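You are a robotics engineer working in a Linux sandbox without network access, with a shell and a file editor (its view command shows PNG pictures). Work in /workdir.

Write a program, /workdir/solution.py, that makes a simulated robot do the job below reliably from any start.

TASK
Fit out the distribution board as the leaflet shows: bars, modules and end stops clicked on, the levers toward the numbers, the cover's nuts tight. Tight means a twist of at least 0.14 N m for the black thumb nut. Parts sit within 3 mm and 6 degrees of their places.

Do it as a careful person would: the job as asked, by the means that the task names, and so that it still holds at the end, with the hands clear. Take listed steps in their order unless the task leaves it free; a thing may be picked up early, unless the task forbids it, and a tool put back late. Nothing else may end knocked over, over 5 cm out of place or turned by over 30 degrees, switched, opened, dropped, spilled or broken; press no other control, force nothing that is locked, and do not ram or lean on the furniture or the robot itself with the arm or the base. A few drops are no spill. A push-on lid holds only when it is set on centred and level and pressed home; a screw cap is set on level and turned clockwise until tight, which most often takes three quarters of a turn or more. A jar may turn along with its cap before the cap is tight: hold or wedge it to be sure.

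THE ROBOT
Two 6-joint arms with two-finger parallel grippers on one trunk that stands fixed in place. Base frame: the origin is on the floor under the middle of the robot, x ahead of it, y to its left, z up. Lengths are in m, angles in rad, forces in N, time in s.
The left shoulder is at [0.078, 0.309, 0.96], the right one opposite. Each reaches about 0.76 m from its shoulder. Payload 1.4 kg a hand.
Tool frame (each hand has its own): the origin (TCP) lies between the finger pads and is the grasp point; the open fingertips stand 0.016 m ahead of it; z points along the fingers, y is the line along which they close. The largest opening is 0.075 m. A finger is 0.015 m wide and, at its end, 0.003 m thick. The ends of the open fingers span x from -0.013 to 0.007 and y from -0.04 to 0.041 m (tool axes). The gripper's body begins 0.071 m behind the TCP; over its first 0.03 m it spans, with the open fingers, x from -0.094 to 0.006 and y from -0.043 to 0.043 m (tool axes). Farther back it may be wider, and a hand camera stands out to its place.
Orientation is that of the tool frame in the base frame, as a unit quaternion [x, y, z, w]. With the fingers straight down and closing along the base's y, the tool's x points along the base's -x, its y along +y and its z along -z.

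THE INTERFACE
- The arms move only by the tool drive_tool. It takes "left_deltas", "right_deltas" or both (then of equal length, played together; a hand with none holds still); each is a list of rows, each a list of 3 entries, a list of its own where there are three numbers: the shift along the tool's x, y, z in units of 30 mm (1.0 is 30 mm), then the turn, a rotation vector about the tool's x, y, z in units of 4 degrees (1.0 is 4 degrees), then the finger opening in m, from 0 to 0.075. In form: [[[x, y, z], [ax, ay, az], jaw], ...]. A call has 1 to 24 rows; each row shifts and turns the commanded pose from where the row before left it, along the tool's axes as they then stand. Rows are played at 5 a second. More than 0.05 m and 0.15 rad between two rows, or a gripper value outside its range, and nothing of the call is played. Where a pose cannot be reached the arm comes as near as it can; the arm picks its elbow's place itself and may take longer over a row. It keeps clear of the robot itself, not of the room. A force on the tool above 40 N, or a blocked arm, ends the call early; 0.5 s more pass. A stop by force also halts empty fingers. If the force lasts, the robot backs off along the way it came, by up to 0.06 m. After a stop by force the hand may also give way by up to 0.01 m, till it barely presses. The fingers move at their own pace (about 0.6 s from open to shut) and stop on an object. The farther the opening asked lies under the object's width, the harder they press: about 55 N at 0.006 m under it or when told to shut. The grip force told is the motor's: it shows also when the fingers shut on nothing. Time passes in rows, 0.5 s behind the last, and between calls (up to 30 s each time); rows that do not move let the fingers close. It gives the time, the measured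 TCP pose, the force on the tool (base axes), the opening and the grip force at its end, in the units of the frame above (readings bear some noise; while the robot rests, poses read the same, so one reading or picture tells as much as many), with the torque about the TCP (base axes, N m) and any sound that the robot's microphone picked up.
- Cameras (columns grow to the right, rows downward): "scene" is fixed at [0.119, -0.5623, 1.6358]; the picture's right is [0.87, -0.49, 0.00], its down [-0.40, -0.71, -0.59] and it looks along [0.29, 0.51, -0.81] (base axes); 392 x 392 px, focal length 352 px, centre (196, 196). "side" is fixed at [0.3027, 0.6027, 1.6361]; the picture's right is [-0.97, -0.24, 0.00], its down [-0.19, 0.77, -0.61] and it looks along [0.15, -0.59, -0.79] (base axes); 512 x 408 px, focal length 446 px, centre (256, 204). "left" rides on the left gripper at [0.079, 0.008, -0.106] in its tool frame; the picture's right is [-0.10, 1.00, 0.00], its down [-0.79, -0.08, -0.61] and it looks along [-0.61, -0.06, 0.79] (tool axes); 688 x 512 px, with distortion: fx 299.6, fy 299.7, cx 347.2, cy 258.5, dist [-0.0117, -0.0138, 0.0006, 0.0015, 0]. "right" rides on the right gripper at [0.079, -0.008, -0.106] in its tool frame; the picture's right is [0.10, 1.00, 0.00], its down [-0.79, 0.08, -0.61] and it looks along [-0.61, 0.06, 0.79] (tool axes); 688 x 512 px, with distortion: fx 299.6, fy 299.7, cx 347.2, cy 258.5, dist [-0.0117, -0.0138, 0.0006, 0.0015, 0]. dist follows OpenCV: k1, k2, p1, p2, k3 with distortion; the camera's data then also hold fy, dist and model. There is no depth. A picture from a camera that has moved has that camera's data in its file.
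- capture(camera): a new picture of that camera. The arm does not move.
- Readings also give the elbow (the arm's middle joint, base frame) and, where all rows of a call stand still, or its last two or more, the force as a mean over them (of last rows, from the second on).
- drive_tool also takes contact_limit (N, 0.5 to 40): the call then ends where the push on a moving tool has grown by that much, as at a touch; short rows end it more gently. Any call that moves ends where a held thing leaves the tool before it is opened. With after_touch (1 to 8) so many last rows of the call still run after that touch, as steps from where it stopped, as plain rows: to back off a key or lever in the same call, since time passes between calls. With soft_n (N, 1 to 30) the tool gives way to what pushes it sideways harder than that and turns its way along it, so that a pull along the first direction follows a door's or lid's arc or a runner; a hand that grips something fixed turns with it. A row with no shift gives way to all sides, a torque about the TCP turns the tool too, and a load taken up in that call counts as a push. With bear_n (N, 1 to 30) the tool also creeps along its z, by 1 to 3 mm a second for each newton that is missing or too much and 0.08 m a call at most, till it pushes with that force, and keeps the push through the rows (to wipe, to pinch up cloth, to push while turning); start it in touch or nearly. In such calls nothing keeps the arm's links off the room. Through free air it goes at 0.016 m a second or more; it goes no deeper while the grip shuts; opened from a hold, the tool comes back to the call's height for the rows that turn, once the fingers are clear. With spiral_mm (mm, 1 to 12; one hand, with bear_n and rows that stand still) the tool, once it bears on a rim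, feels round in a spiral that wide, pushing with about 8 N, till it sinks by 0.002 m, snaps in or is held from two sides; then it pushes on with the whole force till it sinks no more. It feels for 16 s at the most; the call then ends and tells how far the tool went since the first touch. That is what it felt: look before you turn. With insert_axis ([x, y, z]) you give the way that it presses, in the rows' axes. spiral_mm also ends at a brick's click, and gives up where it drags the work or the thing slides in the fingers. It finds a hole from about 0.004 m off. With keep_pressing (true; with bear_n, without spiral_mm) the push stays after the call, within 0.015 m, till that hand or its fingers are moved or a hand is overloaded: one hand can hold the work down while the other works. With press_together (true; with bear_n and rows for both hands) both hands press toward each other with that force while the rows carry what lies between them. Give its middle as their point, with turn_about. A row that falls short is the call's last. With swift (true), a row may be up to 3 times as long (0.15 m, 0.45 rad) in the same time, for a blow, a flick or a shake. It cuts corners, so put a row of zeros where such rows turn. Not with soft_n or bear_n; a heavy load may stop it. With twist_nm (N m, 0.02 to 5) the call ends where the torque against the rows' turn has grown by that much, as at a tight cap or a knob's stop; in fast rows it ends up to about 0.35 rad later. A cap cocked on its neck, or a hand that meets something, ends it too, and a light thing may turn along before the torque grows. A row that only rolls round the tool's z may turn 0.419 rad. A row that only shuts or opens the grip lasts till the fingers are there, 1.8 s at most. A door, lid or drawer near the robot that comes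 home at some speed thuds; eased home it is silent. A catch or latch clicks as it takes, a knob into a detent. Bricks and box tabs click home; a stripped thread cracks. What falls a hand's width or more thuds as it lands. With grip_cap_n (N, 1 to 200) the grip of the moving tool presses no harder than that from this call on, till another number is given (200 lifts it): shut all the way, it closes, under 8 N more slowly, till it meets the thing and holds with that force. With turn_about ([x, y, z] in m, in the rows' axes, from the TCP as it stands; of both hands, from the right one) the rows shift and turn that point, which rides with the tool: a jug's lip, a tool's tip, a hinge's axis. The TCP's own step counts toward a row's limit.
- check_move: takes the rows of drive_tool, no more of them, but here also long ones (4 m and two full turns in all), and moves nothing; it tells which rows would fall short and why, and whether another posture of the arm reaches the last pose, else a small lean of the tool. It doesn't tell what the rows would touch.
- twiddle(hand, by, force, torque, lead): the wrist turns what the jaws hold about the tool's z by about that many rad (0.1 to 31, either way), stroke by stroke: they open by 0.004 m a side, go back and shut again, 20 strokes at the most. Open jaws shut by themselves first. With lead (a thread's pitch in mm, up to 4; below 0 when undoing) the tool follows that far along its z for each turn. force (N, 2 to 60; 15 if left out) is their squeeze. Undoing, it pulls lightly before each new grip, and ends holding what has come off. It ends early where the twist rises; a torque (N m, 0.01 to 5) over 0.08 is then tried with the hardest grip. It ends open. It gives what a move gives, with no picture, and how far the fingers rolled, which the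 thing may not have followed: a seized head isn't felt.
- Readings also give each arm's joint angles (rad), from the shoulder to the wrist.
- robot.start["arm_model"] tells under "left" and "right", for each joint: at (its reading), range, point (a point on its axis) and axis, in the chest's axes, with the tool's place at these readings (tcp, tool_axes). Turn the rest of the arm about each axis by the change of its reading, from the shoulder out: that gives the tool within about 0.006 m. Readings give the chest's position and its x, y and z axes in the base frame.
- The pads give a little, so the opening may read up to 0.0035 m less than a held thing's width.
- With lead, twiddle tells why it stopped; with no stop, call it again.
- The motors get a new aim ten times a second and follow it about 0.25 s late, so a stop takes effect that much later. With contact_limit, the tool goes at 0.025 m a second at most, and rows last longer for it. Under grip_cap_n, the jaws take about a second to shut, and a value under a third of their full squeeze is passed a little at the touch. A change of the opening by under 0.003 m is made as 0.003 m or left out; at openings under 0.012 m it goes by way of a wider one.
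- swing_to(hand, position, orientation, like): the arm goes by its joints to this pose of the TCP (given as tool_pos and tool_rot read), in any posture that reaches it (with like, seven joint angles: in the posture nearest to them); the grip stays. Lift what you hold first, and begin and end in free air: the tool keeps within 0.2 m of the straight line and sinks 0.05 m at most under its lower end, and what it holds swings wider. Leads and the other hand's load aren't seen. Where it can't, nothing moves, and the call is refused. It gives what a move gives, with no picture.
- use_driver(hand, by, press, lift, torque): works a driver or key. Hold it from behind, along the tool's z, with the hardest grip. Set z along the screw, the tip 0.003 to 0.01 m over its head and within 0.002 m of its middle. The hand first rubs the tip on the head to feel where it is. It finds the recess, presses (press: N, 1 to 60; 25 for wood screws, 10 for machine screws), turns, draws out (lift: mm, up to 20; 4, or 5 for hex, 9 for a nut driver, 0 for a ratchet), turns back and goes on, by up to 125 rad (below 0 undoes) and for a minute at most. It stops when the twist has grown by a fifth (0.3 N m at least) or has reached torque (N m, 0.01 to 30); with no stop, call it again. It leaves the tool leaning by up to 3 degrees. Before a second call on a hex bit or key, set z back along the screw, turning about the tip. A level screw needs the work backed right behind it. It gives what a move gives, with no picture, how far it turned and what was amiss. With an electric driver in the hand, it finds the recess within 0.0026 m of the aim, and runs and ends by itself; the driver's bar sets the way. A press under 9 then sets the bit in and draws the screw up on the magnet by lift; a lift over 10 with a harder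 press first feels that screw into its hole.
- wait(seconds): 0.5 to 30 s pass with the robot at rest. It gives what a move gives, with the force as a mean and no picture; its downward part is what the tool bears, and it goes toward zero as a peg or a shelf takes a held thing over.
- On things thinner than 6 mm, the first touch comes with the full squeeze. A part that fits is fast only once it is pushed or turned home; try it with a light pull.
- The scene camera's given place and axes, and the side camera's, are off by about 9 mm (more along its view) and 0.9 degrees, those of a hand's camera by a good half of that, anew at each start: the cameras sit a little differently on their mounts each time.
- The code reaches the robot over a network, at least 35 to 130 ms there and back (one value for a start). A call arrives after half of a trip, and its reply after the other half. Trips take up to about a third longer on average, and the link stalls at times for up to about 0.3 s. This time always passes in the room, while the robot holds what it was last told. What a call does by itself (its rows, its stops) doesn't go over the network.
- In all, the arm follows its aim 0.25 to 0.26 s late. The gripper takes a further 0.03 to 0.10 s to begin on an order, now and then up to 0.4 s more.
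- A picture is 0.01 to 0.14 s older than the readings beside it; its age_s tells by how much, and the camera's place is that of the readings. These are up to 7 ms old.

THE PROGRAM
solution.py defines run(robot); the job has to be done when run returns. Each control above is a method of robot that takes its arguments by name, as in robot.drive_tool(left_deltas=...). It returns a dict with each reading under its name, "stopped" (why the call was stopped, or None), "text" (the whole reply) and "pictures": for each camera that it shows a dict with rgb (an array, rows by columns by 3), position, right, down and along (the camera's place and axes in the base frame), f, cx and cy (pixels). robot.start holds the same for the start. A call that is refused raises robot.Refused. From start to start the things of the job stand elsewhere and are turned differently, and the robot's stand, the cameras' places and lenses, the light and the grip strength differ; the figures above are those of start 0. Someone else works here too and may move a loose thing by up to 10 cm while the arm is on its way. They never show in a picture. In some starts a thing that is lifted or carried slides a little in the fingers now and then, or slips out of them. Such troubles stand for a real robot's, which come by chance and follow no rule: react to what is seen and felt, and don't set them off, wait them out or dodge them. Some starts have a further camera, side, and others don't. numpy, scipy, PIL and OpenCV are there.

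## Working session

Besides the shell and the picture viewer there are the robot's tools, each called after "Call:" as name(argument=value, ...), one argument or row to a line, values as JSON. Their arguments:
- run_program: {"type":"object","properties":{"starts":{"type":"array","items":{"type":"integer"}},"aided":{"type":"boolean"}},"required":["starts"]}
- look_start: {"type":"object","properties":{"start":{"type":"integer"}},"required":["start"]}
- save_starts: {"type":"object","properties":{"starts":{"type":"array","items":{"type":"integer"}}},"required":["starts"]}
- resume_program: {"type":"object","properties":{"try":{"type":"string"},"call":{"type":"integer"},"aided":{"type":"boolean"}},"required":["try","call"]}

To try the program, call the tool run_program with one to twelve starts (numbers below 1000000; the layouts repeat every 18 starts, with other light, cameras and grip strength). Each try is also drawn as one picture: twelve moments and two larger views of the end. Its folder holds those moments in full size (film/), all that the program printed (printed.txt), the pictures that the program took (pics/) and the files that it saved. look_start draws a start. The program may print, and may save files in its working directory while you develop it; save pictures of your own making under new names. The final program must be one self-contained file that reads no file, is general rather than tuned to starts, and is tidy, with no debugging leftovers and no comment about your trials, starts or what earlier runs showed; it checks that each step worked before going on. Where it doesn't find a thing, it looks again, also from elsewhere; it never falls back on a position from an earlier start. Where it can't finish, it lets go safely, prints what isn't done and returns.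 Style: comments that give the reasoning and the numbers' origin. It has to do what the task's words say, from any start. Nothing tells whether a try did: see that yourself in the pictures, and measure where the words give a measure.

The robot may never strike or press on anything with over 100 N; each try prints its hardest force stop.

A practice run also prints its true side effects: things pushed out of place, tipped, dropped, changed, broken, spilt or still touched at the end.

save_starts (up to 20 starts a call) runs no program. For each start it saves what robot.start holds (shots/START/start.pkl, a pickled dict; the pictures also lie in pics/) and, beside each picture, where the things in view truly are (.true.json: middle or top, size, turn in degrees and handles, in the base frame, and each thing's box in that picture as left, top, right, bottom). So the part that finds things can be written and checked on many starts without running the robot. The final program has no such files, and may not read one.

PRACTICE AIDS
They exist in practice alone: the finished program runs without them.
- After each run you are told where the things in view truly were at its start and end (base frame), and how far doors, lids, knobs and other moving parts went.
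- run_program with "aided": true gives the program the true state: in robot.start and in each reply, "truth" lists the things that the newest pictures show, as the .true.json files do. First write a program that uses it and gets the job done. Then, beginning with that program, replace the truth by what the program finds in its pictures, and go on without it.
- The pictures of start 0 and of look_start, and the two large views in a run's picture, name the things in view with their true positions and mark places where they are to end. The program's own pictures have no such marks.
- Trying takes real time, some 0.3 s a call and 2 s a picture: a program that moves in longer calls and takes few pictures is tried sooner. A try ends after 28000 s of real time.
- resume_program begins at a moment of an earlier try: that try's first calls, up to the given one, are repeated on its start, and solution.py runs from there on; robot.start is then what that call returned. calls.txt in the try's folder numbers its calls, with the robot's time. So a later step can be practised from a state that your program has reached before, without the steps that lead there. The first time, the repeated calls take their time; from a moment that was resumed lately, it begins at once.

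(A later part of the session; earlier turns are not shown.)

```bash
cd /workdir && cat src/i_scene.py
```

```text
# ---------------------------------------------------------------------------
# What is known of the scene, and how pictures improve it
# ---------------------------------------------------------------------------
def calibrate_camera(arm, shots):
    """Where the camera truly sits on the hand, from the outlines of the fingers at some openings."""
    along, pivot = arm.mount[:3, 2], arm.mount[:3, 3]
    doubt = spread(4.5, 0.4)
    doubt[:3, :3] += np.outer(along, along) * (6 * MM) ** 2
    backdrop, T = pose((0, 0, 0.6), DOWN), arm.mount
    for _ in range(2):
        T, covariance, scores = pose(T[:3, 3], arm.mount[:3, :3]), doubt, []
        for picture, jaw in shots:
            found = fit(View(picture, T), fingers_at(FINGERS, np.eye(4), jaw), [Body(PALMS[arm.side], np.eye(4))],
                        backdrop, pivot, covariance + spread(0.1, 0.01))
            T, covariance = inv(found.move) @ T, found.covariance
            scores.append(found.score)
    if np.median(scores) < 0.5:
        raise Trouble("the %s camera does not show its fingers clearly" % arm.name)
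    arm.mount = T


def pose_doubt(thing, shift, turn):
    """The covariance of a loose thing's pose, from so many mm and degrees in the ways in which it is free."""
    return spread((shift, shift, 0.01), (0.01, 0.01, turn)) if thing.flat else spread(shift, 1.5 * turn)


def swivelled(grip, degrees):
    """A grip in which the thing has turned about the pads."""
    return twisted(grip, np.concatenate([np.zeros(3), degrees * DEG * Y]), PAD)


class Scene:
    def __init__(self, robot):
        self.calibration = Calibration()
        left, right = self.arms = [Arm(robot, name, self.calibration) for name in ("left", "right")]
        left.other, right.other = right, left
        self.base = Thing(BASE_KIND, self.calibration.board())
        self.fixtures = []  # the busbar's stand and the leaflet
        self.table_low, self.table_high = np.array([-0.3, -0.6]), np.array([0.38, 0.6])  # in the board's frame
        self.things = []

    def view(self, arm, picture=None):
        """A new picture of a hand's camera."""
        view = View(picture or arm.picture(), None)
        view.arm, view.q, view.jaw = arm, arm.q, arm.width
        view.other_q, view.other_jaw = arm.other.q, arm.other.width
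        self.place_camera(view)
        return view

    def place_camera(self, view):
        arm = view.arm
        tool, other = self.calibration.tool(arm.side, view.q), self.calibration.tool(-arm.side, view.other_q)
        view.T = tool @ arm.mount
        arm.carry()
        view.hand = (fingers_at(FINGER_MASKS, tool, view.jaw) + fingers_at(FINGER_MASKS, other, view.other_jaw)
                     + [Body(PALMS[arm.side], tool), Body(PALMS[-arm.side], other)])

    def board_parts(self):
        return [self.base] + [thing for thing in self.things if thing.fitted]

    def anchor(self, view):
        """Learn the arm's errors from the base and the parts fitted to it."""
        calibration, pivot = self.calibration, self.base.T[:3, 3]
        calibration.move_to(view.arm.side, view.q)
        self.place_camera(view)
        H = -calibration.sensitivity(view.arm.side, view.q, pivot)
        prior = H @ calibration.P @ H.T + spread(0.1, 0.02)
        found = fit(view, self.board_parts(), [t for t in self.things if not t.fitted], TABLE, pivot, prior, True)
        if found.score > 0.45 and found.count > 60:
            calibration.learn(H, prior, found.twist, found.covariance)
            self.place_camera(view)
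        return found

    def sight_base(self, view, guesses, doubt):
        """The best fit of the base from some guesses of its pose, as a sighting for the calibration; or None."""
        fits = [(fit(view, [Body(BASE, T)], [], TABLE, T[:3, 3], spread(20, 5), True, search=doubt), T) for T in guesses]
        fits = [(found.score, found, T) for found, T in fits if found.count > 120 and found.score > 0.52]
        if fits:
            _, found, T = max(fits, key=lambda entry: entry[0])
            return view.arm.side, view.q, view.arm.mount @ inv(view.T) @ found.move @ T, found.covariance
        return None

    def calibrate(self, views):
        """Find the base in the survey's views, and from that the errors of both arms."""
        sightings = {}
        for view in views:
            self.place_camera(view)
            if any(seen.arm is view.arm for seen in sightings):
                # The slots in the rail repeat every 18 mm, so a fit can catch one slot off.
                guesses = [self.base.T @ pose((0, dy * MM, 0)) for dy in (0, 18, -18)]
            else:
                table = TableMap([view], TABLE, (0.3, -0.45), (0.75, 0.45))
                guesses = [T for _, T in table.candidates(BASE_KIND, BASE_KIND.rests[0], 4, angles=np.arange(-24, 25, 3) * DEG)]
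            sighting = self.sight_base(view, guesses, spread((8, 8, 10), 1.5))
            if sighting:
                sightings[view] = sighting
                self.calibration.refit(sightings.values())
                self.base.T = self.calibration.board()
        if len({view.arm for view in sightings}) < 2:
            raise Trouble("the base is not seen by both hands")
        for view in views:
            self.place_camera(view)
        again = [self.sight_base(view, [self.base.T], spread(3, 0.5)) for view in views]
        self.calibration.refit([sighting for sighting in again if sighting])
        self.base.T = self.calibration.board()
        self.calibration.fix_board()

    def others(self, thing):
        return [other for other in [self.base] + self.fixtures + self.things if other is not thing]

    def best_views(self, views, thing, count):
        """The views that show a thing largest and least hidden."""
        others, ranked = self.others(thing), []
        points = apply(thing.T, thing.shape.points[::max(1, len(thing.shape.points) // 25)])
        for view in views:
            rays = points - view.T[:3, 3]
            reach = np.linalg.norm(rays, axis=1)
            rays /= reach[:, None]
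            shown = view.inside(view.project(points), 6) & (rays @ view.T[:3, 2] > 0.4)
            if shown.mean() > 0.5:
                shown &= cast(others + view.hand, view.T[:3, 3], rays, TABLE)[0] > reach - 3 * MM
                ranked.append((shown.mean() ** 2 / reach.mean(), view))
        return [view for worth, view in sorted(ranked, key=lambda entry: -entry[0])[:count] if worth > 0.4]

    def try_pose(self, views, kind, T, flat=True):
        """Refine a guess in the best views. Gives the thing and a score: edges plus colours, 2 at the most."""
        thing = Thing(kind, T)
        thing.flat = flat
        views, others = self.best_views(views, thing, 3), self.others(None)
        doubt, scores = pose_doubt(thing, 4, min(8.0, 0.35 / kind.shape.radius)), [(0.0, 1e-3)]
        for view in views + views[:1] * (not flat):
            pivot = thing.middle()
            prior = doubt + spread(1.2, 0.3)
            found = fit(view, [thing], others, TABLE, pivot, prior)
            colours, shown = colour_match(view, Body(kind.shape, found.move @ thing.T), others)
            scores.append((found.score + colours, shown + 0.05))
            if found.score > 0.4:
                gain = doubt @ np.linalg.inv(prior)
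                thing.T = twisted(thing.T, gain @ found.twist, pivot)
                doubt = doubt - gain @ (prior - found.covariance) @ gain.T + pose_doubt(thing, 0.5, 0.5)
        scores, weights = np.transpose(scores)
        return thing, float(scores @ weights / weights.sum())

    def try_propped(self, views, thing):
        """A thing that lies on the base or the stand is higher than on the table, and may lean: try some ways."""
        long_axis = thing.T[:3, np.argmax(thing.shape.high - thing.shape.low)]
        tried = []
        for lean in (0, 25, -25):
            T = twisted(thing.T, np.concatenate([3 * MM * Z, long_axis * lean * DEG]), thing.middle())
            while clearance([Body(thing.shape, T)], [self.base] + self.fixtures[:1]) < -2 * MM:
                T = shifted(T, 2 * MM * Z)
            tried.append(self.try_pose(views, thing.kind, T, False))
        return max(tried, key=lambda entry: entry[1])

    def missing(self, kind):
        return kind.count - sum(thing.kind is kind for thing in self.things)

    def search(self, views, kinds, tumbled, rests=slice(None), in_base=False, enough=1.2):
        """Add the missing things of some kinds. Kinds that look alike compete for each place."""
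        if not any(self.missing(kind) for kind in kinds):
            return
        taken, tried = self.things + self.fixtures[1:] + [self.base] * (not in_base), []
        table = TableMap(views, self.base.T, self.table_low, self.table_high, taken)
        for kind in kinds:
            for k, rest in enumerate(kind.rests + kind.tumbles if tumbled else kind.rests[rests]) if self.missing(kind) else ():
                guesses = table.candidates(kind, rest, self.missing(kind) + 2, taken)
                for T in (T for score, T in guesses if score > 0.55 * guesses[0][0]):
                    thing, score = self.try_pose(views, kind, T)
                    if in_base and clearance([thing], [self.base] + self.fixtures[:1]) < -1 * MM:
                        thing, score = self.try_propped(views, thing)
                    tried.append((thing, score - 0.05 * (k >= len(kind.rests))))
        for thing, score in sorted(tried, key=lambda entry: -entry[1]):
            if score > enough and self.missing(thing.kind) and all(overlap(thing, other) < 0.3 for other in self.things):
                self.things.append(thing)
                thing.score = score
                self.reconsider(self.best_views(views, thing, 6), thing, 0.03)

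    def agreement(self, views, body, others):
        """How well edges and colours agree with a body that is already in place, 2 at the most."""
        scores = [fit(view, [body], others, TABLE, body.middle(), spread(1.0, 0.5)).score + colour_match(view, body, others)[0]
                  for view in views]
        return sum(scores) / max(len(scores), 1)

    def reconsider(self, views, thing, margin):
        """Change a thing for a look-alike that suits the views better by a margin. Gives whether it changed."""
        others = self.others(thing)
        best, change = self.agreement(views, thing, others) + margin, None
        if DEBUG and len(views) == 1 and look_alikes(thing): print('   * alike %s %.2f' % (thing.kind.name, best - margin), *['%s %.2f' % (kind.name[:3], self.agreement(views, Body(kind.shape, T), others)) for kind, T in look_alikes(thing)])
        for kind, T in look_alikes(thing):
            if kind is thing.kind or self.missing(kind) or any(t.kind is kind and not t.fitted for t in self.things):
                score = self.agreement(views, Body(kind.shape, T), others)
                if score > best:
                    best, change = score, (kind, T)
        if change:
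            if DEBUG: print('   reconsidered', thing.kind.name, change[0].name, best)
            kind, thing.T = change
            if kind is not thing.kind and not self.missing(kind):
                twin = next(t for t in self.things if t.kind is kind and not t.fitted)
                twin.kind, twin.shape = thing.kind, thing.shape
            thing.kind, thing.shape = kind, kind.shape
        return bool(change)

    def find_fixtures(self, views):
        """The table's edges, the leaflet behind the board, and the stand in front of it."""
        table = TableMap(views, self.base.T, self.table_low, self.table_high)
        wood = table.layer(0, WOOD) > 210
        xs, ys = table.places[:, 0, 0], table.places[0, :, 1]
        rows, columns = xs[wood.mean(1) > 0.2], ys[wood.mean(0) > 0.15]
        self.table_low, self.table_high = np.array([rows[0], columns[0]]), np.array([rows[-1], columns[-1]])
        # The leaflet is 0.4 m wide and leans back by 20 degrees from a line 0.3 m behind the board's middle.
        bare = np.convolve(wood[(xs > 0.31) & (xs < 0.34)].mean(0), np.ones(int(0.4 / table.CELL)), "same")
        y = ys[np.where(np.abs(ys) < 0.1, bare, np.inf).argmin()] / MM
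        leaflet = Shape([Solid([(x, y + dy, z) for x, z in ((297, 0), (405, 310), (480, 0)) for dy in (-220, 220)], "unknown")], 8)
        stand = Body(REST, self.base.T @ pose((-0.135, 0, 0)))
        for view in self.best_views(views, stand, 2):
            found = fit(view, [stand], [self.base], TABLE, stand.middle(), spread((3, 3, 0.3), (0.1, 0.1, 2)))
            if found.score > 0.4:
                stand.T = found.move @ stand.T
        self.fixtures = [stand, Body(leaflet, self.base.T)]

    def find_things(self, views, tumbled):
        """Make sure of the loose things that are known, and look for the others. `tumbled`: they may have fallen."""
        for thing in [thing for thing in self.things if not thing.fitted]:
            self.things.remove(thing)
            again, score = self.try_pose(views, thing.kind, thing.T, thing.flat)
            if score > 1.3:
                self.things.append(again)
                again.score = score
        breakers = [KINDS[band + " breaker"] for band in ("yellow", "blue", "red", "green")]
        self.search(views, [KINDS["cover"]], tumbled)
        self.search(views, breakers, tumbled, slice(1))
        self.search(views, [KINDS["busbar"]], tumbled, in_base=True, enough=1.0)
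        for names in (("blue bar", "green bar"), ("main switch", "leakage breaker", "blank module"),
                      ("end stop", "cable entry", "thumb nut")):
            self.search(views, [KINDS[name] for name in names], tumbled)
        self.search(views, list(KINDS.values()), tumbled, in_base=tumbled, enough=1.0)

    def locate(self, view, thing, shift=3.0, turn=4.0):
        """Measure a loose thing anew; it may be so many mm and degrees from where it is believed. Gives its score."""
        calibration, pivot, others = self.calibration, thing.middle(), self.others(thing)
        H = -calibration.sensitivity(view.arm.side, view.q, pivot)
        doubt = pose_doubt(thing, shift, turn)
        prior = H @ calibration.P @ H.T + doubt + spread(0.1, 0.05)
        found = fit(view, [thing], others, TABLE, pivot, prior)
        colours, shown = colour_match(view, Body(thing.shape, found.move @ thing.T), others)
        if found.score > 0.4 and found.score + colours > 0.9:
            calibration.learn(H, prior, found.twist, found.covariance)
            thing.T = twisted(thing.T, doubt @ np.linalg.solve(prior, found.twist), pivot)
            if view.arm.other.held is thing:
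                view.arm.other.grip = view.arm.other.first_grip = inv(view.arm.other.tool()) @ thing.T
            self.place_camera(view)
        if DEBUG: print('   locate', thing.kind.name, 'edges %.2f/%d colours %.2f shown %.2f' % (found.score, found.count, colours, shown), found.twist[:3] / MM, found.twist[3:] / DEG)
        return found.score + colours

    def locate_offered(self, view):
        """Measure the thing in the other hand, which may have swivelled unseen by that hand's own camera."""
        giver, options = view.arm.other, []
        thing, others = giver.held, self.others(giver.held)
        for angle in range(-30, 31, 10):
            T = giver.tool() @ swivelled(giver.grip, angle)
            found = fit(view, [Body(thing.shape, T)], others, TABLE, apply(T, thing.shape.middle), spread(4, 4))
            options.append((found.score + colour_match(view, Body(thing.shape, found.move @ T), others)[0] - 0.003 * abs(angle), found.move @ T))
        score, T = max(options, key=lambda entry: entry[0])
        if DEBUG: print('   * offered', *['%.2f' % entry[0] for entry in options])
        if score < 1.1:
            raise Trouble("the %s hand does not see the %s" % (view.arm.name, thing.kind.name))
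        giver.grip = giver.first_grip = inv(giver.tool()) @ T
        giver.grip_doubt = 1.5
        giver.carry()

    def fit_held(self, view, grip, doubt):
        """The best grip within about `doubt` mm or degrees of a given one, and its score. The flat jaws leave a thing
        little freedom but to slide and swivel."""
        thing, tool = view.arm.held, view.T @ inv(view.arm.mount)
        body, axes = Body(thing.shape, tool @ grip), np.kron(np.eye(2), tool[:3, :3])
        pivot = body.middle()
        prior = axes @ spread((doubt, 0.4, doubt), np.array([0.4, 1.4, 0.4]) * doubt) @ axes.T
        found = fit(view, [body], self.others(thing), TABLE, pivot, moved_covariance(prior, apply(tool, PAD), pivot))
        # Only its apparent size tells its distance, and bevelled edges make that 0.3 mm unsure. So a change of
        # distance is believed as far as the thing is seen to have slid across the picture too.
        ray, twist = pivot - view.T[:3, 3], found.twist.copy()
        along = (twist[:3] @ unit(ray)) * unit(ray)
        unsure, slid = 0.3 * MM * norm(ray) / thing.shape.radius, norm(twist[:3] - along) + 0.3 * MM
        twist[:3] -= along * unsure ** 2 / (unsure ** 2 + slid ** 2)
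        return found.score, inv(tool) @ twisted(body.T, twist, pivot)

    def locate_held(self, view):
        """Measure how the thing sits in the hand. One picture leaves some of that open, so the grip as it was first
        known is kept in mind until another suits the picture clearly better: then the thing has slid."""
        arm = view.arm
        colours, shown = colour_match(view, arm.held, self.others(arm.held))
        if shown < 0.55 * arm.most_shown:
            return
        arm.most_shown = max(arm.most_shown, shown)
        score, grip = self.fit_held(view, arm.first_grip, arm.grip_doubt)
        tries = [self.fit_held(view, swivelled(arm.grip, angle), 5.0) for angle in ((0,) if score > 0.4 else (0, -20, 20))]
        # Seen end on, a swivelled thing looks much the same, so the larger the swivel, the more proof it needs.
        other_score, other = max(((found - 0.5 * norm(twist_between(arm.grip, T)[3:]), T) for found, T in tries), key=lambda entry: entry[0])
        if DEBUG: print('   held', arm.held.kind.name, 'edges %.2f/0 colours %.2f shown %.2f' % (score, colours, shown), grip_change(arm.first_grip, grip), 'wide %.2f' % other_score, grip_change(arm.first_grip, other))
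        if other_score > max(score + 0.1, 0.42):
            if DEBUG: print('   * slid', grip_change(arm.first_grip, other), '%.2f %.2f' % (score, other_score))
            arm.grip = arm.first_grip = other
            arm.grip_doubt = 1.5
        elif score > 0.4:
            arm.grip = grip
        arm.carry()
```

```bash
cd /workdir && cat src/c_models.py src/h_things.py
```

```text
# ---------------------------------------------------------------------------
# The parts (mm, measured in close pictures). Each is given as it sits in the
# board: x away from the robot, y along the rail, origin under its middle.
# ---------------------------------------------------------------------------
FLOOR, RAIL_TOP, WALL_TOP, POST_TOP = 4.0, 11.5, 26.0, 67.0
FOOT = 6.5  # height at which modules and end stops stand when on the rail
STUD_Y = 133.0
THREAD, PITCH = 6.0, 1.0  # a nut drops onto the thread so far above the cover, and goes down so much with a turn
SEAT_BORDERS = (122, 108, 72, 36, 18, 0, -18, -36, -54, -72, -90, -108, -122)
BANDS = ("red", "black", "yellow", "blue", "blue", "red", "green", "red", "green")


def make_base():
    walls = (FLOOR, WALL_TOP)
    solids = [box((-80, 80), (-146, 146), (0, FLOOR), "plastic"), box((76, 80), (-146, 146), walls, "plastic"),
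              box((-80, -76), (-47.5, 47.5), walls, "plastic"), box((-17.5, 17.5), (-122, 122), (FLOOR, RAIL_TOP), "rail")]
    for s in (1, -1):
        solids += [box((-76, 76), (s * 142, s * 146), walls, "plastic"),
                   box((-80, -76), (s * 72.5, s * 146), walls, "plastic"),
                   box((s * 27, s * 33), (-119, 119), (FLOOR, FOOT), "plastic"),
                   box((53, 69), (s * 15, s * 109), (FLOOR, 13), "plastic"),
                   rod(0, s * STUD_Y, 5.7, (FLOOR, POST_TOP), "plastic"), rod(0, s * STUD_Y, 2.9, (POST_TOP, 79.5), "steel"),
                   rod(61, s * 24, 2.4, (13, 19), "plastic", 8), rod(61, s * 100, 2.4, (13, 19), "plastic", 8)]
    solids += [decal((-52, -44), ys, FLOOR, band) for *ys, band in zip(SEAT_BORDERS[1:], SEAT_BORDERS[2:], BANDS)]
    solids += [decal((-3, 3), (a - 3, b + 3), RAIL_TOP, "slot") for a, b in zip(SEAT_BORDERS, SEAT_BORDERS[1:])]
    return Shape(solids)


def make_module(width, band):
    h = width / 2 - 0.2
    solids = [box((-42.5, 42.5), (-h, h), (5, 46), "plastic"), box((-22.5, 22.5), (-h, h), (46, 70), "plastic"),
              box((-42.5, -18), (-h, h), (0, 5), "plastic"), box((18, 42.5), (-h, h), (0, 5), "plastic")]
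    if band:
        solids += [box((-18.7, -12.8), (3 - h, h - 3), (70, 76), band), decal((8, 21.3), (1 - h, h - 1), 70, band),
                   decal((-13, -3), (3 - h, h - 3), 70, "slot")]
        solids += [decal((s * 34.6, s * 38.4), (y - 4.4, y + 4.4), 46, "black")
                   for s in (1, -1) for y in ((0,) if width < 20 else (-9, 9))]
    if band == "black":  # the leakage breaker's test button
        solids.append(box((10.5, 18.5), (-12, -1), (70, 71.5), "orange"))
    return Shape(solids, 2.5)


def make_bar(colour):
    return Shape([box((-6.05, 6.05), (-44.9, 44.9), (0, 13.8), colour), box((-3.9, 3.9), (-39.9, 39.9), (13.8, 21.7), "brass")], 2.5)


def make_busbar():
    solids = [box((-3, 3), (-62, 62), (7.4, 12.4), "copper")]
    solids += [box((-1, 1), (y - 3, y + 3), (0, 7.4), "copper") for y in range(-54, 55, 18)]
    solids += [box((-3, 3), (y - 8.8, y + 8.8), (12.4, 20.4), "tab") for y in (-40, 0, 40)]
    return Shape(solids, 2.0)


def make_cover():
    top = (40, 43)
    solids = []
    for s in (1, -1):
        solids += [box((s * 23.5, s * 80), (-146, 146), top, "plastic"),
                   box((-23.5, 23.5), (s * 108.5, s * 146), top, "plastic"),
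                   box((s * 77, s * 80), (-146, 146), (0, top[0]), "plastic"),
                   box((-77, 77), (s * 143, s * 146), (0, top[0]), "plastic"),
                   box((s * 53.2, s * 59.4), (-70, 70), (top[1], 61), "rib"),
                   rod(0, s * STUD_Y, 3.3, (top[1] - 0.01, top[1] + 0.02), "slot", 10, True)]
        for layer, (paint, half, near, far) in enumerate((("black", 14.5, 39.5, 65.5), ("yellow", 11.5, 42.5, 64))):
            corners = ((far, 95 - half), (far, 95 + half), (near, 95))
            solids.append(Solid([(s * x, -s * y, top[1] + dz) for x, y in corners for dz in (-0.01, 0.02 + 0.02 * layer)],
                                paint, True))
    return Shape(solids)


BASE, COVER, BUSBAR = make_base(), make_cover(), make_busbar()
STOP = Shape([box((-24, 24), (-5, 5), (5, 40), "grey"), box((-24, -18), (-5, 5), (0, 5), "grey"),
              box((18, 24), (-5, 5), (0, 5), "grey")], 2.0)
ENTRY = Shape([box((-6.85, -2.6), (-15.6, 15.6), (0, 21.1), "black"), box((2.6, 6.85), (-15.6, 15.6), (0, 21.1), "black"),
               box((-2.6, 2.6), (-12, 12), (0, 21.1), "black")], 2.0)
NUT = Shape([rod(0, 0, 11, (4, 13.8), "charcoal", 20), rod(0, 0, 6, (0, 4), "charcoal"),
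             rod(0, 0, 3.2, (13.79, 13.82), "hole", 10, True)], 2.0)
REST = Shape([box((s * 1.7, s * 11), (-65, 65), (0, 12), "stand") for s in (1, -1)])


# A finger in slices: z, its back and front in x, and its thickness (tool frame, from its outline in the hand's camera).
FINGER_SLICES = ((16.5, -5, 6, 2.5), (7, -14.2, 7, 3.6), (-3, -21.4, 6.5, 5.6), (-15, -28, 7.2, 7.8),
                 (-29, -36.7, 7, 14.2), (-45, -50, 7, 21))


def make_finger(s, paint, pad=0.0):
    rings = [[(x, s * y, z + pad) for x in (back - pad, front + pad) for y in (0.45 - pad, 0.45 + thick + pad)]
             for z, back, front, thick in FINGER_SLICES]
    root = [(x, s * y, z) for x, z in ((9, -72), (9, -43), (-95, -46), (-95, -72)) for y in (-0.5, 26)]
    return Shape([Solid(a + b, paint) for a, b in zip(rings, rings[1:])] + [Solid(root, "unknown")], 2.5)


def make_palm(side):
    """The gripper's body, the wrist and the camera, whose own front is left out so as not to block its view."""
    lens = pose((79, 8 * side, -106), ry(-37.5 * DEG))
    camera = apply(lens, [(x, y, z) for x in (-22, 22) for y in (-23, 23) for z in (-14, -30)])
    return Shape([box((-95, 10), (-47, 47), (-101, -50), "unknown"), rod(-44, 0, 35, (-205, -101), "unknown", 8),
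                  Solid(camera, "unknown"), box((-15, 62), (-20, 20), (-140, -122), "unknown")], 7.0)


PAD = np.array([0, 0, 0.01])  # the middle of the pads at the fingertips
FINGERS = [make_finger(s, "finger") for s in (1, -1)]
FINGER_MASKS = [make_finger(s, "unknown", 0.8) for s in (1, -1)]
PALMS = {side: make_palm(side) for side in (1, -1)}


def fingers_at(shapes, T, jaw):
    return [Body(shape, T @ pose((0, s * jaw / 2, 0))) for s, shape in zip((1, -1), shapes)]


def hand_at(side, T, jaw):
    return fingers_at(FINGERS, T, jaw) + [Body(PALMS[side], T)]


# ---------------------------------------------------------------------------
# Kinds of things, and finding them on the table
# ---------------------------------------------------------------------------
HALF_TURN = pose(R=rz(math.pi))
UPRIGHT, ON_TOP = [np.eye(3)], [rx(math.pi)]
ON_FLANK, ON_FACE = [rx(90 * DEG), rx(-90 * DEG)], [ry(90 * DEG), ry(-90 * DEG)]


class Kind:
    """A shape, how many there are, the ways in which it usually lies, those in which it may lie after a fall, and the
    turns that leave it the same."""

    def __init__(self, name, count, shape, rests, tumbles=(), same=()):
        self.name, self.count, self.shape = name, count, shape
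        self.same = [np.eye(4)] + list(same)
        self.rests, self.tumbles = [self.resting(R) for R in rests], [self.resting(R) for R in tumbles]

    def resting(self, R):
        """Its pose when it lies in this way on the plane z = 0, with its middle over the origin."""
        middle = R @ self.shape.middle
        return pose((-middle[0], -middle[1], -(self.shape.corners @ R[2]).min()), R)


BASE_KIND = Kind("base", 1, BASE, UPRIGHT)
KINDS = {kind.name: kind for kind in (
    [Kind("cover", 1, COVER, UPRIGHT, [], [HALF_TURN])]
    + [Kind(band + " breaker", BANDS[2:].count(band), make_module(18, band), UPRIGHT + ON_FLANK, ON_FACE)
       for band in ("yellow", "blue", "red", "green")]
    + [Kind(band + " bar", 1, make_bar(band), UPRIGHT + ON_FACE[:1], ON_TOP, [HALF_TURN]) for band in ("blue", "green")]
    + [Kind("main switch", 1, make_module(36, "red"), UPRIGHT + ON_FLANK, ON_FACE),
       Kind("leakage breaker", 1, make_module(36, "black"), UPRIGHT + ON_FLANK, ON_FACE),
       Kind("blank module", 1, make_module(18, None), UPRIGHT + ON_FLANK[:1], ON_FACE[:1] + ON_TOP, [HALF_TURN]),
       Kind("busbar", 1, BUSBAR, UPRIGHT + ON_FACE[:1], [], [HALF_TURN]),
       Kind("end stop", 2, STOP, UPRIGHT + ON_FLANK[:1], ON_FACE[:1] + ON_TOP, [HALF_TURN]),
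       Kind("cable entry", 2, ENTRY, UPRIGHT + ON_FACE[:1], ON_FLANK[:1], [HALF_TURN]),
       Kind("thumb nut", 2, NUT, UPRIGHT, ON_TOP)])}


class Thing(Body):
    def __init__(self, kind, T):
        super().__init__(kind.shape, T)
        self.kind = kind
        self.fitted = False
        self.flat = True  # it lies on the bare table, which tells its height and tilt


def look_alikes(thing):
    """Other kinds and poses that would fill nearly the same outline."""
    shape = thing.shape
    if shape is BUSBAR:  # its pins repeat every 18 mm
        return [(thing.kind, thing.T @ pose((0, y * MM, 0))) for y in (-18, 18)]
    if shape.high[2] > 0.072:  # a module with a lever: the other way round, or with another colour
        return [(kind, thing.T @ turn) for kind in KINDS.values() for turn in (np.eye(4), HALF_TURN)
                if np.allclose(kind.shape.high, shape.high) and (kind is not thing.kind or turn is HALF_TURN)]
    return []


def footprint(body):
    return cv2.convexHull(apply(body.T, body.shape.corners)[:, :2].astype(np.float32))[:, 0]


def overlap(a, b):
    """The share of the smaller footprint that lies in the other."""
    a, b = footprint(a) / MM, footprint(b) / MM
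    return cv2.intersectConvexConvex(a, b)[0] / min(cv2.contourArea(a), cv2.contourArea(b))


class TableMap:
    """The colours that some views show at each place and height over the table, on a grid in the frame T.

    What the hands and the known bodies hide or explain is left out. Beside the table all counts as bare.
    """

    CELL, BORDER = 2 * MM, 30

    def __init__(self, views, T, low, high, known=()):
        self.views, self.T, self.low, self.layers = views, T, np.array(low) - self.BORDER * self.CELL, {}
        high = np.array(high) + self.BORDER * self.CELL
        self.places = np.moveaxis(np.mgrid[self.low[0]:high[0]:self.CELL, self.low[1]:high[1]:self.CELL], 0, -1)
        self.beside = np.pad(np.zeros(np.array(self.places.shape[:2]) - 2 * self.BORDER, bool), self.BORDER, constant_values=True)
        self.free = [self.uncovered(view, known) for view in views]

    def uncovered(self, view, known):
        coarse = np.mgrid[2:view.size[1]:6, 2:view.size[0]:6][::-1]
        eye, rays = view.T[:3, 3], view.rays(coarse.reshape(2, -1).T)
        owner = cast(view.hand + list(known), eye, rays, shifted(TABLE, -9 * Z))[3]
        # The floor would pass for a dark thing, so beyond the table's edge only plain white counts.
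        cell = (apply(inv(self.T), eye + rays * cast([], eye, rays, TABLE)[0][:, None])[:, :2] - self.low) / self.CELL
        on_table = ((cell > self.BORDER) & (cell < np.array(self.beside.shape) - self.BORDER)).all(1)
        free = (owner < 0) & (on_table | (colour_chances(view)[WHITE, coarse[1], coarse[0]].ravel() > 235))
        free = cv2.erode(free.reshape(coarse.shape[1:]).astype(np.uint8), np.ones((2, 2), np.uint8))
        return cv2.resize(free, tuple(view.size.tolist()), interpolation=cv2.INTER_NEAREST)

    def layer(self, level, family):
        """The mean chance (0 to 255) of a family at a height of so many cells. Wood counts if any view shows it."""
        if (level, family) not in self.layers:
            shape = self.places.shape[:2]
            # Every fourth cell is projected and the rest filled in between.
            P = apply(self.T, np.insert(self.places[::4, ::4] + 1.5 * self.CELL, 2, level * self.CELL, axis=2))
            total, weights = np.zeros(shape, np.float32), np.full(shape, 1e-3, np.float32)
            for view, free in zip(self.views, self.free):
                ray = P - view.T[:3, 3]
                reach = np.linalg.norm(ray, axis=2)
                # Near and steep views are sharper and less often blocked.
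                weight = (ray[..., 2] / reach) ** 2 * (0.3 / reach) * (ray @ view.T[:3, 2] > 0.5 * reach)
                fine = cv2.resize(np.dstack([view.project(P), weight]).astype(np.float32), None, fx=4, fy=4)[:shape[0], :shape[1]]
                uv = np.ascontiguousarray(fine[..., :2])
                weight = fine[..., 2] * cv2.remap(free, uv, None, cv2.INTER_NEAREST)
                seen = cv2.remap(colour_chances(view)[family], uv, None, cv2.INTER_LINEAR)
                total = np.maximum(total, seen * (weight > 0.05)) if family == WOOD else total + seen * weight
                weights += weight
            total = np.where(self.beside | (weights < 0.05), 200, total) if family == WOOD else total / weights
            self.layers[level, family] = total.astype(np.uint8)
        return self.layers[level, family]

    def candidates(self, kind, rest, count, taken=(), angles=None):
        """The likeliest poses of a thing that lies in a given way: its top's colours, with wood all round."""
        body = Body(kind.shape, rest)
        corners = apply(rest, kind.shape.corners)
        half = corners.max(0)[:2]
        step = max(1.5 * MM, math.sqrt(4 * half[0] * half[1] / 400))
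        xs, ys = (np.arange(-(h // step + 0.5), h // step + 1) * step for h in half + 5 * MM)
        xy = np.stack(np.meshgrid(xs, ys), -1).reshape(-1, 2)
        eye = 20 * Z
        rays = np.column_stack([xy, np.zeros(len(xy))]) - eye
        rays /= np.linalg.norm(rays, axis=1, keepdims=True)
        dist, paint, _, owner = cast([body], eye, rays, np.eye(4))
        level = np.round((eye[2] + dist * rays[:, 2]) / self.CELL).astype(int)
        family = FAMILY[paint]
        gap = kind.shape.depth(apply(inv(rest), np.column_stack([xy, np.full(len(xy), corners[:, 2].mean())])))
        use = np.where(owner == 0, True, gap > 2.5 * MM)
        xy, level, family = xy[use], level[use], family[use]
        # Few heights, and at most 40 samples of a family, keep the search quick.
        for value in np.unique(level):
            if (level == value).sum() < 4:
                family[level == value] = -1
        rng = np.random.default_rng(0)
        groups = [rng.permutation(np.nonzero(family == f)[0]) for f in np.unique(family[family >= 0])]
        weights = np.array([len(group) ** 0.3 for group in groups])
        groups = [group[:40] for group in groups]

        # Only places near enough of its most telling colour, and outside the things found so far, are tried.
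        key = max(set(family) - {WOOD, -1}, key=lambda f: (f > BLACK and f != BRASS, (family == f).sum()))
        mine = np.nonzero(family == key)[0]
        near = int(np.linalg.norm(xy[mine], axis=1).min() / self.CELL) + 3
        likely = cv2.blur(self.layer(int(np.median(level[mine])), key), (3, 3)) > 60
        likely = cv2.dilate(likely.astype(np.uint8), np.ones((2 * near + 1,) * 2, np.uint8))
        likely[self.beside] = 0
        for thing in taken:
            outline = footprint(Body(thing.shape, inv(self.T) @ thing.T))
            cv2.fillConvexPoly(likely, ((outline - self.low) / self.CELL).astype(np.int32)[:, ::-1], 0)
        stride = 1 if kind.shape.radius < 0.025 else 2 if kind.shape.radius < 0.1 else 3
        cells = np.argwhere(likely[::stride, ::stride]) * stride
        if angles is None:
            whole = 2 * math.pi / (len(kind.same) if abs(rest[2, 2]) > 0.9 else 1)
            angles = np.arange(0, whole, min(15 * DEG, 6 * MM / norm(half))) if kind.shape is not NUT else np.zeros(1)
        columns = likely.shape[1]
        flat, scores = cells @ (columns, 1), np.ones((len(angles), len(cells)), np.float32)
        for angle, score in zip(angles, scores):
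            shifts = np.round(xy @ rz(angle)[:2, :2].T / self.CELL).astype(int) @ (columns, 1)
            # A product over the families: each of them has to be there.
            for group, weight in zip(groups, weights / weights.sum()):
                total = sum(self.layer(level[i], family[i]).take(flat + shifts[i], mode="clip").astype(np.uint16) for i in group)
                score *= (0.02 + total / (255 * len(group))) ** weight
        found = []
        for _ in range(count if len(cells) else 0):
            here = np.linalg.norm(cells - cells[scores.max(0).argmax()], axis=1) * self.CELL < max(0.02, half.min())
            local, best = scores[:, here], scores.max()
            # A nearly square thing may suit a place at several angles.
            for _ in range(3):
                a, k = np.unravel_index(local.argmax(), local.shape)
                if local[a, k] > max(0.25, 0.88 * best):
                    found.append((local[a, k], self.T @ pose((*self.places[tuple(cells[here][k])], 0), rz(angles[a])) @ rest))
                local[np.cos(angles - angles[a]) > 0.6] = 0
            scores[:, here] = 0
        return found
```

```bash
cd /workdir && cat src/b_solids.py src/e_kinematics.py && cat tmp/sub.py dev/build.py dev/st.sh
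```

```text
# ---------------------------------------------------------------------------
# Shapes. Every thing is a set of convex solids, which serve for predicting
# its edges in a picture and for keeping clear of it.
# ---------------------------------------------------------------------------
# Rough colours in even light. Only the direction of the step from one colour
# to the next is used, so a colour cast does not matter.
COLOURS = {
    "wood": (165, 122, 72), "plastic": (200, 197, 189), "paper": (222, 220, 214), "rail": (150, 153, 158),
    "slot": (70, 70, 72), "black": (36, 36, 36), "grey": (108, 110, 112), "rib": (88, 92, 100),
    "red": (180, 38, 32), "yellow": (215, 170, 42), "blue": (48, 86, 170), "green": (50, 148, 68),
    "orange": (215, 95, 30), "copper": (185, 88, 38), "brass": (175, 140, 50), "steel": (170, 170, 170),
    "charcoal": (66, 66, 68), "hole": (20, 18, 16), "tab": (135, 138, 145), "stand": (150, 108, 66), "finger": (52, 52, 52), "unknown": (128, 128, 128),
}
PAINT = {name: i for i, name in enumerate(COLOURS)}
PALETTE = np.array(list(COLOURS.values()), float)


class Solid:
    """The convex hull of some points (given in mm, kept in m)."""

    def __init__(self, points, paint, print_only=False, smooth=False):
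        self.corners = np.array(points, float) * MM
        self.paint, self.print_only, self.smooth = PAINT[paint], print_only, smooth
        planes = ConvexHull(self.corners / MM).equations
        self.planes = planes[np.unique(np.round(planes, 4) + 0.0, axis=0, return_index=True)[1]] * [1, 1, 1, MM]

    def edges(self):
        on = np.abs(self.corners @ self.planes[:, :3].T + self.planes[:, 3]) < 1e-7
        shared = on.T.astype(int) @ on
        for i, j in zip(*np.nonzero(np.triu(shared, 1) == 2)):
            a, b = self.corners[on[:, i] & on[:, j]]
            # A print has no thickness to speak of: its outline is that of its top.
            if not self.print_only or min(a[2], b[2]) > self.corners[:, 2].max() - 1e-7:
                yield a, b, i, j


def box(xs, ys, zs, paint, print_only=False):
    return Solid([(x, y, z) for x in xs for y in ys for z in zs], paint, print_only)


def decal(xs, ys, z, paint, layer=1):
    return box(xs, ys, (z - 0.01, z + 0.02 * layer), paint, True)


def rod(x, y, radius, zs, paint, sides=12, print_only=False):
    ring = [(x + radius * math.cos(a), y + radius * math.sin(a)) for a in np.arange(sides) * 2 * math.pi / sides]
    return Solid([(u, v, z) for u, v in ring for z in zs], paint, print_only, True)


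class Shape:
    def __init__(self, solids, spacing=3.0):
        self.solids = solids
        self.planes = np.vstack([s.planes for s in solids]).astype(np.float32)
        self.first = np.cumsum([0] + [len(s.planes) for s in solids])[:-1]
        self.paints = np.array([s.paint for s in solids])
        corners = np.vstack([s.corners for s in solids])
        self.low, self.high = corners.min(0), corners.max(0)
        self.lows = np.array([s.corners.min(0) for s in solids], np.float32)
        self.highs = np.array([s.corners.max(0) for s in solids], np.float32)
        self.middle, self.radius = (self.low + self.high) / 2, norm(self.high - self.low) / 2
        self.corners = np.vstack([s.corners for s in solids if not s.print_only])
        points, tangents, source = [], [], []
        for k, s in enumerate(solids):
            for a, b, i, j in s.edges():
                length = norm(b - a) / MM
                if length < (1.0 if s.smooth else 1.9):
                    continue
                # Long edges get their samples farther apart: they would outvote the short ones.
                n = max(1, round(length / (spacing * max(1.0, math.sqrt(length / 40)))))
                for f in (np.arange(n) + 0.5) / n:
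                    points.append(a + f * (b - a))
                    tangents.append(unit(b - a))
                    source.append((k, i, j))
        points = np.array(points)
        outside = self.depth(points) > -0.2 * MM
        self.points, self.tangents, self.source = points[outside], np.array(tangents)[outside], np.array(source)[outside]

    def depth(self, P):
        """Signed distance of points to the shape (negative inside; a little short near edges)."""
        d = np.asarray(P, np.float32) @ self.planes[:, :3].T + self.planes[:, 3]
        return np.maximum.reduceat(d, self.first, axis=1).min(1)

    def cast(self, origin, rays):
        """Distance, paint and normal where the rays first meet the shape."""
        slope = rays.astype(np.float32) @ self.planes[:, :3].T
        slope[slope == 0] = 1e-9
        t = -(self.planes[:, :3] @ origin.astype(np.float32) + self.planes[:, 3]) / slope
        entering = np.where(slope < 0, t, np.float32(-np.inf))
        near = np.maximum.reduceat(entering, self.first, axis=1)
        far = np.minimum.reduceat(np.where(slope < 0, np.float32(np.inf), t), self.first, axis=1)
        near[(near > far) | (near < 0)] = np.inf
        k = near.argmin(1)
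        dist = near[np.arange(len(k)), k]
        face = (entering == dist[:, None]).argmax(1)
        return dist, self.paints[k], self.planes[face, :3]


class Body:
    """A shape at a pose."""

    def __init__(self, shape, T):
        self.shape, self.T = shape, T

    def middle(self):
        return apply(self.T, self.shape.middle)


def cast(bodies, origin, rays, table):
    """What unit rays from one point meet first: distance, paint, normal and the body's index (-1: the table)."""
    normal = np.tile(table[:3, 2], (len(rays), 1))
    dist = ((table[:3, 3] - origin) @ table[:3, 2]) / np.minimum(rays @ table[:3, 2], -1e-3)
    paint, owner = np.full(len(rays), PAINT["wood"]), np.full(len(rays), -1)
    for k, body in enumerate(bodies):
        R, shape = body.T[:3, :3], body.shape
        o, d = (origin - body.T[:3, 3]) @ R, rays @ R
        d[d == 0] = 1e-9
        a, b = (shape.low - 1e-4 - o) / d, (shape.high + 1e-4 - o) / d
        enter, leave = np.minimum(a, b).max(1), np.maximum(a, b).min(1)
        chosen = np.nonzero((enter <= leave) & (leave > 0) & (enter < dist))[0]
        for i in range(0, len(chosen), 1500):
            sel = chosen[i:i + 1500]
            t, p, n = shape.cast(o, d[sel])
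            hit = t < dist[sel] + 1e-4 * (owner[sel] < 0)
            sel = sel[hit]
            dist[sel], paint[sel], normal[sel], owner[sel] = t[hit], p[hit], n[hit] @ R.T, k
    return dist, paint, normal, owner


def clearance(bodies, obstacles, enough=0.03):
    """The least gap between two sets of bodies, negative where they overlap; larger gaps than `enough` read as that."""
    least = enough
    for a in bodies:
        for b in obstacles:
            if norm(a.middle() - b.middle()) - a.shape.radius - b.shape.radius < least:
                relative = inv(b.T) @ a.T
                # Two convex solids that overlap have an edge of one inside the other.
                for points, shape in ((apply(relative, a.shape.points), b.shape), (apply(inv(relative), b.shape.points), a.shape)):
                    margin = max(least, 0.0)
                    points = points[((points > shape.low - margin) & (points < shape.high + margin)).all(1)]
                    if len(points):
                        least = min(least, float(shape.depth(points).min()))
    return least


# ---------------------------------------------------------------------------
# The arm's geometry, as robot.start["arm_model"] gives it. The functions work
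# on stacks of poses too. `side` is 1 for the left arm and -1 for the right.
# ---------------------------------------------------------------------------
UPPER_ARM, FOREARM, FOREARM_BEND = 0.264, math.hypot(0.245, 0.06), math.atan2(0.06, 0.245)
SHOULDER_OFFSET, WRIST_DROP = 0.02, 0.074
WRIST = np.array([-0.044, 0, -0.1663])  # where the last two axes cross, in the tool frame
DOWN = np.diag([-1.0, 1, -1])  # the tool pointing straight down
LOWEST = np.array([-2.583, -1.536, 0.035, -1.536, 0.035, -2.059])
HIGHEST = np.array([3.019, 2.059, 3.054, 1.536, 3.107, 2.059])
TABLE_Z = 0.74
TABLE = pose((0, 0, TABLE_Z))


def shoulder(side):
    return np.array([0.06, 0.3 * side, 0.96])


def turns(axis, angles):
    """A stack of rotations about the x (0), y (1) or z (2) axis."""
    c, s = np.cos(angles), np.sin(angles)
    R = np.zeros(np.shape(angles) + (3, 3))
    i, j = (axis + 1) % 3, (axis + 2) % 3
    R[..., axis, axis], R[..., i, i], R[..., j, j], R[..., j, i], R[..., i, j] = 1, c, c, s, -s
    return R


def poses(p, R):
    T = np.zeros(np.broadcast_shapes(np.shape(p)[:-1], np.shape(R)[:-2]) + (4, 4))
    T[..., :3, :3], T[..., :3, 3], T[..., 3, 3] = R, p, 1
    return T


def chain(side, q):
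    """The tool's pose, and a point on each joint's axis with that axis."""
    q = np.asarray(q, float)
    R1 = turns(2, -side * q[..., 0])
    R2 = R1 @ turns(1, q[..., 1])
    R3 = R2 @ turns(1, q[..., 2] - math.pi / 2)
    R4 = R3 @ turns(1, q[..., 3] - math.pi / 2)
    R5 = R4 @ turns(0, side * (q[..., 4] - math.pi / 2))
    R6 = R5 @ turns(2, side * q[..., 5]) @ DOWN
    p2 = shoulder(side) + SHOULDER_OFFSET * R1[..., 0]
    p3 = p2 + UPPER_ARM * R2[..., 2]
    p4 = p3 + R3 @ np.array([0.245, 0, 0.06])
    p5 = p4 - WRIST_DROP * R4[..., 2]
    points = np.stack([p2 - SHOULDER_OFFSET * R1[..., 0], p2, p3, p4, p5, p5], -2)
    axes = np.stack([-side * R1[..., 2], R1[..., 1], R1[..., 1], R1[..., 1], side * R4[..., 0], side * R5[..., 2]], -2)
    return poses(p5 - R6 @ WRIST, R6), points, axes


def forward(side, q):
    return chain(side, q)[0]


def jacobian(side, q):
    """Twist of the tool, about the TCP, per radian of each joint."""
    T, points, axes = chain(side, q)
    return np.vstack([np.cross(axes, T[:3, 3] - points).T, axes.T])


def inverse(side, T, zeros=0.0):
    """Joint readings for the poses, and the room left: radians to the nearest limit or to a straight elbow."""
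    R = T[..., :3, :3]
    w = T[..., :3, 3] + R @ WRIST - shoulder(side)
    swing = np.arctan2(w[..., 1], w[..., 0])
    M = turns(2, -swing) @ R @ DOWN
    pitch = np.arctan2(M[..., 0, 2], M[..., 2, 2])
    out = np.hypot(w[..., 0], w[..., 1]) - SHOULDER_OFFSET + WRIST_DROP * np.sin(pitch)
    up = w[..., 2] + WRIST_DROP * np.cos(pitch)
    cosine = (out ** 2 + up ** 2 - UPPER_ARM ** 2 - FOREARM ** 2) / (2 * UPPER_ARM * FOREARM)
    bend = np.arccos(np.clip(cosine, -1, 1))
    q2 = np.arctan2(out, up) - np.arctan2(FOREARM * np.sin(bend), UPPER_ARM + FOREARM * np.cos(bend))
    q3 = bend + FOREARM_BEND
    q = np.stack([-side * swing, q2, q3, pitch + math.pi - q2 - q3,
                  math.pi / 2 + side * np.arcsin(np.clip(-M[..., 1, 2], -1, 1)),
                  side * np.arctan2(M[..., 1, 0], M[..., 1, 1])], -1) - zeros
    straight = np.maximum(cosine, np.cos(np.maximum(q[..., 2] - FOREARM_BEND, 0)))
    room = np.minimum(np.minimum(q - LOWEST, HIGHEST - q).min(-1), 3 * (1 - straight))
    return q, room


LINKS = [Shape([rod(0, 0, 35, (-25, length / MM + 25), "unknown", 8)], 8.0) for length in (WRIST_DROP, FOREARM)]


def links_at(side, T):
    """The wrist's link and the forearm, which come low when the tool lies nearly level."""
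    _, points, axes = chain(side, inverse(side, T)[0])
    return [Body(shape, pose(points[k], frame(axes[1], unit(points[k - 1] - points[k])))) for shape, k in zip(LINKS, (4, 3))]
def sub(f,a,b,n=1):
    f='/workdir/'+f; s=open(f).read(); assert a in s,(f,a); open(f,'w').write(s.replace(a,b) if n==0 else s.replace(a,b,n))
"""concatenate src into dev/lib.py (with dev helpers) and import it"""
import glob,sys,os,importlib.util
def source(): return ''.join(open(f).read() for f in sorted(glob.glob('/workdir/src/[a-y]_*.py')))
def load():
    import types
    m=types.ModuleType('lib'); sys.modules['lib']=m
    for f in ('dv',): exec(compile(open('/workdir/dev/%s.py'%f).read(),'/workdir/dev/%s.py'%f,'exec'),m.__dict__)
    return m
for d in /workdir/runs/$1*; do echo "$(basename $d): $(grep '=====' $d/log.txt | tail -1) | $(grep -E 'GAVE|END|wall|Error|Watchdog$' $d/log.txt | grep -v 'if not' | tr '\n' ' ' | cut -c1-200)"; done
```

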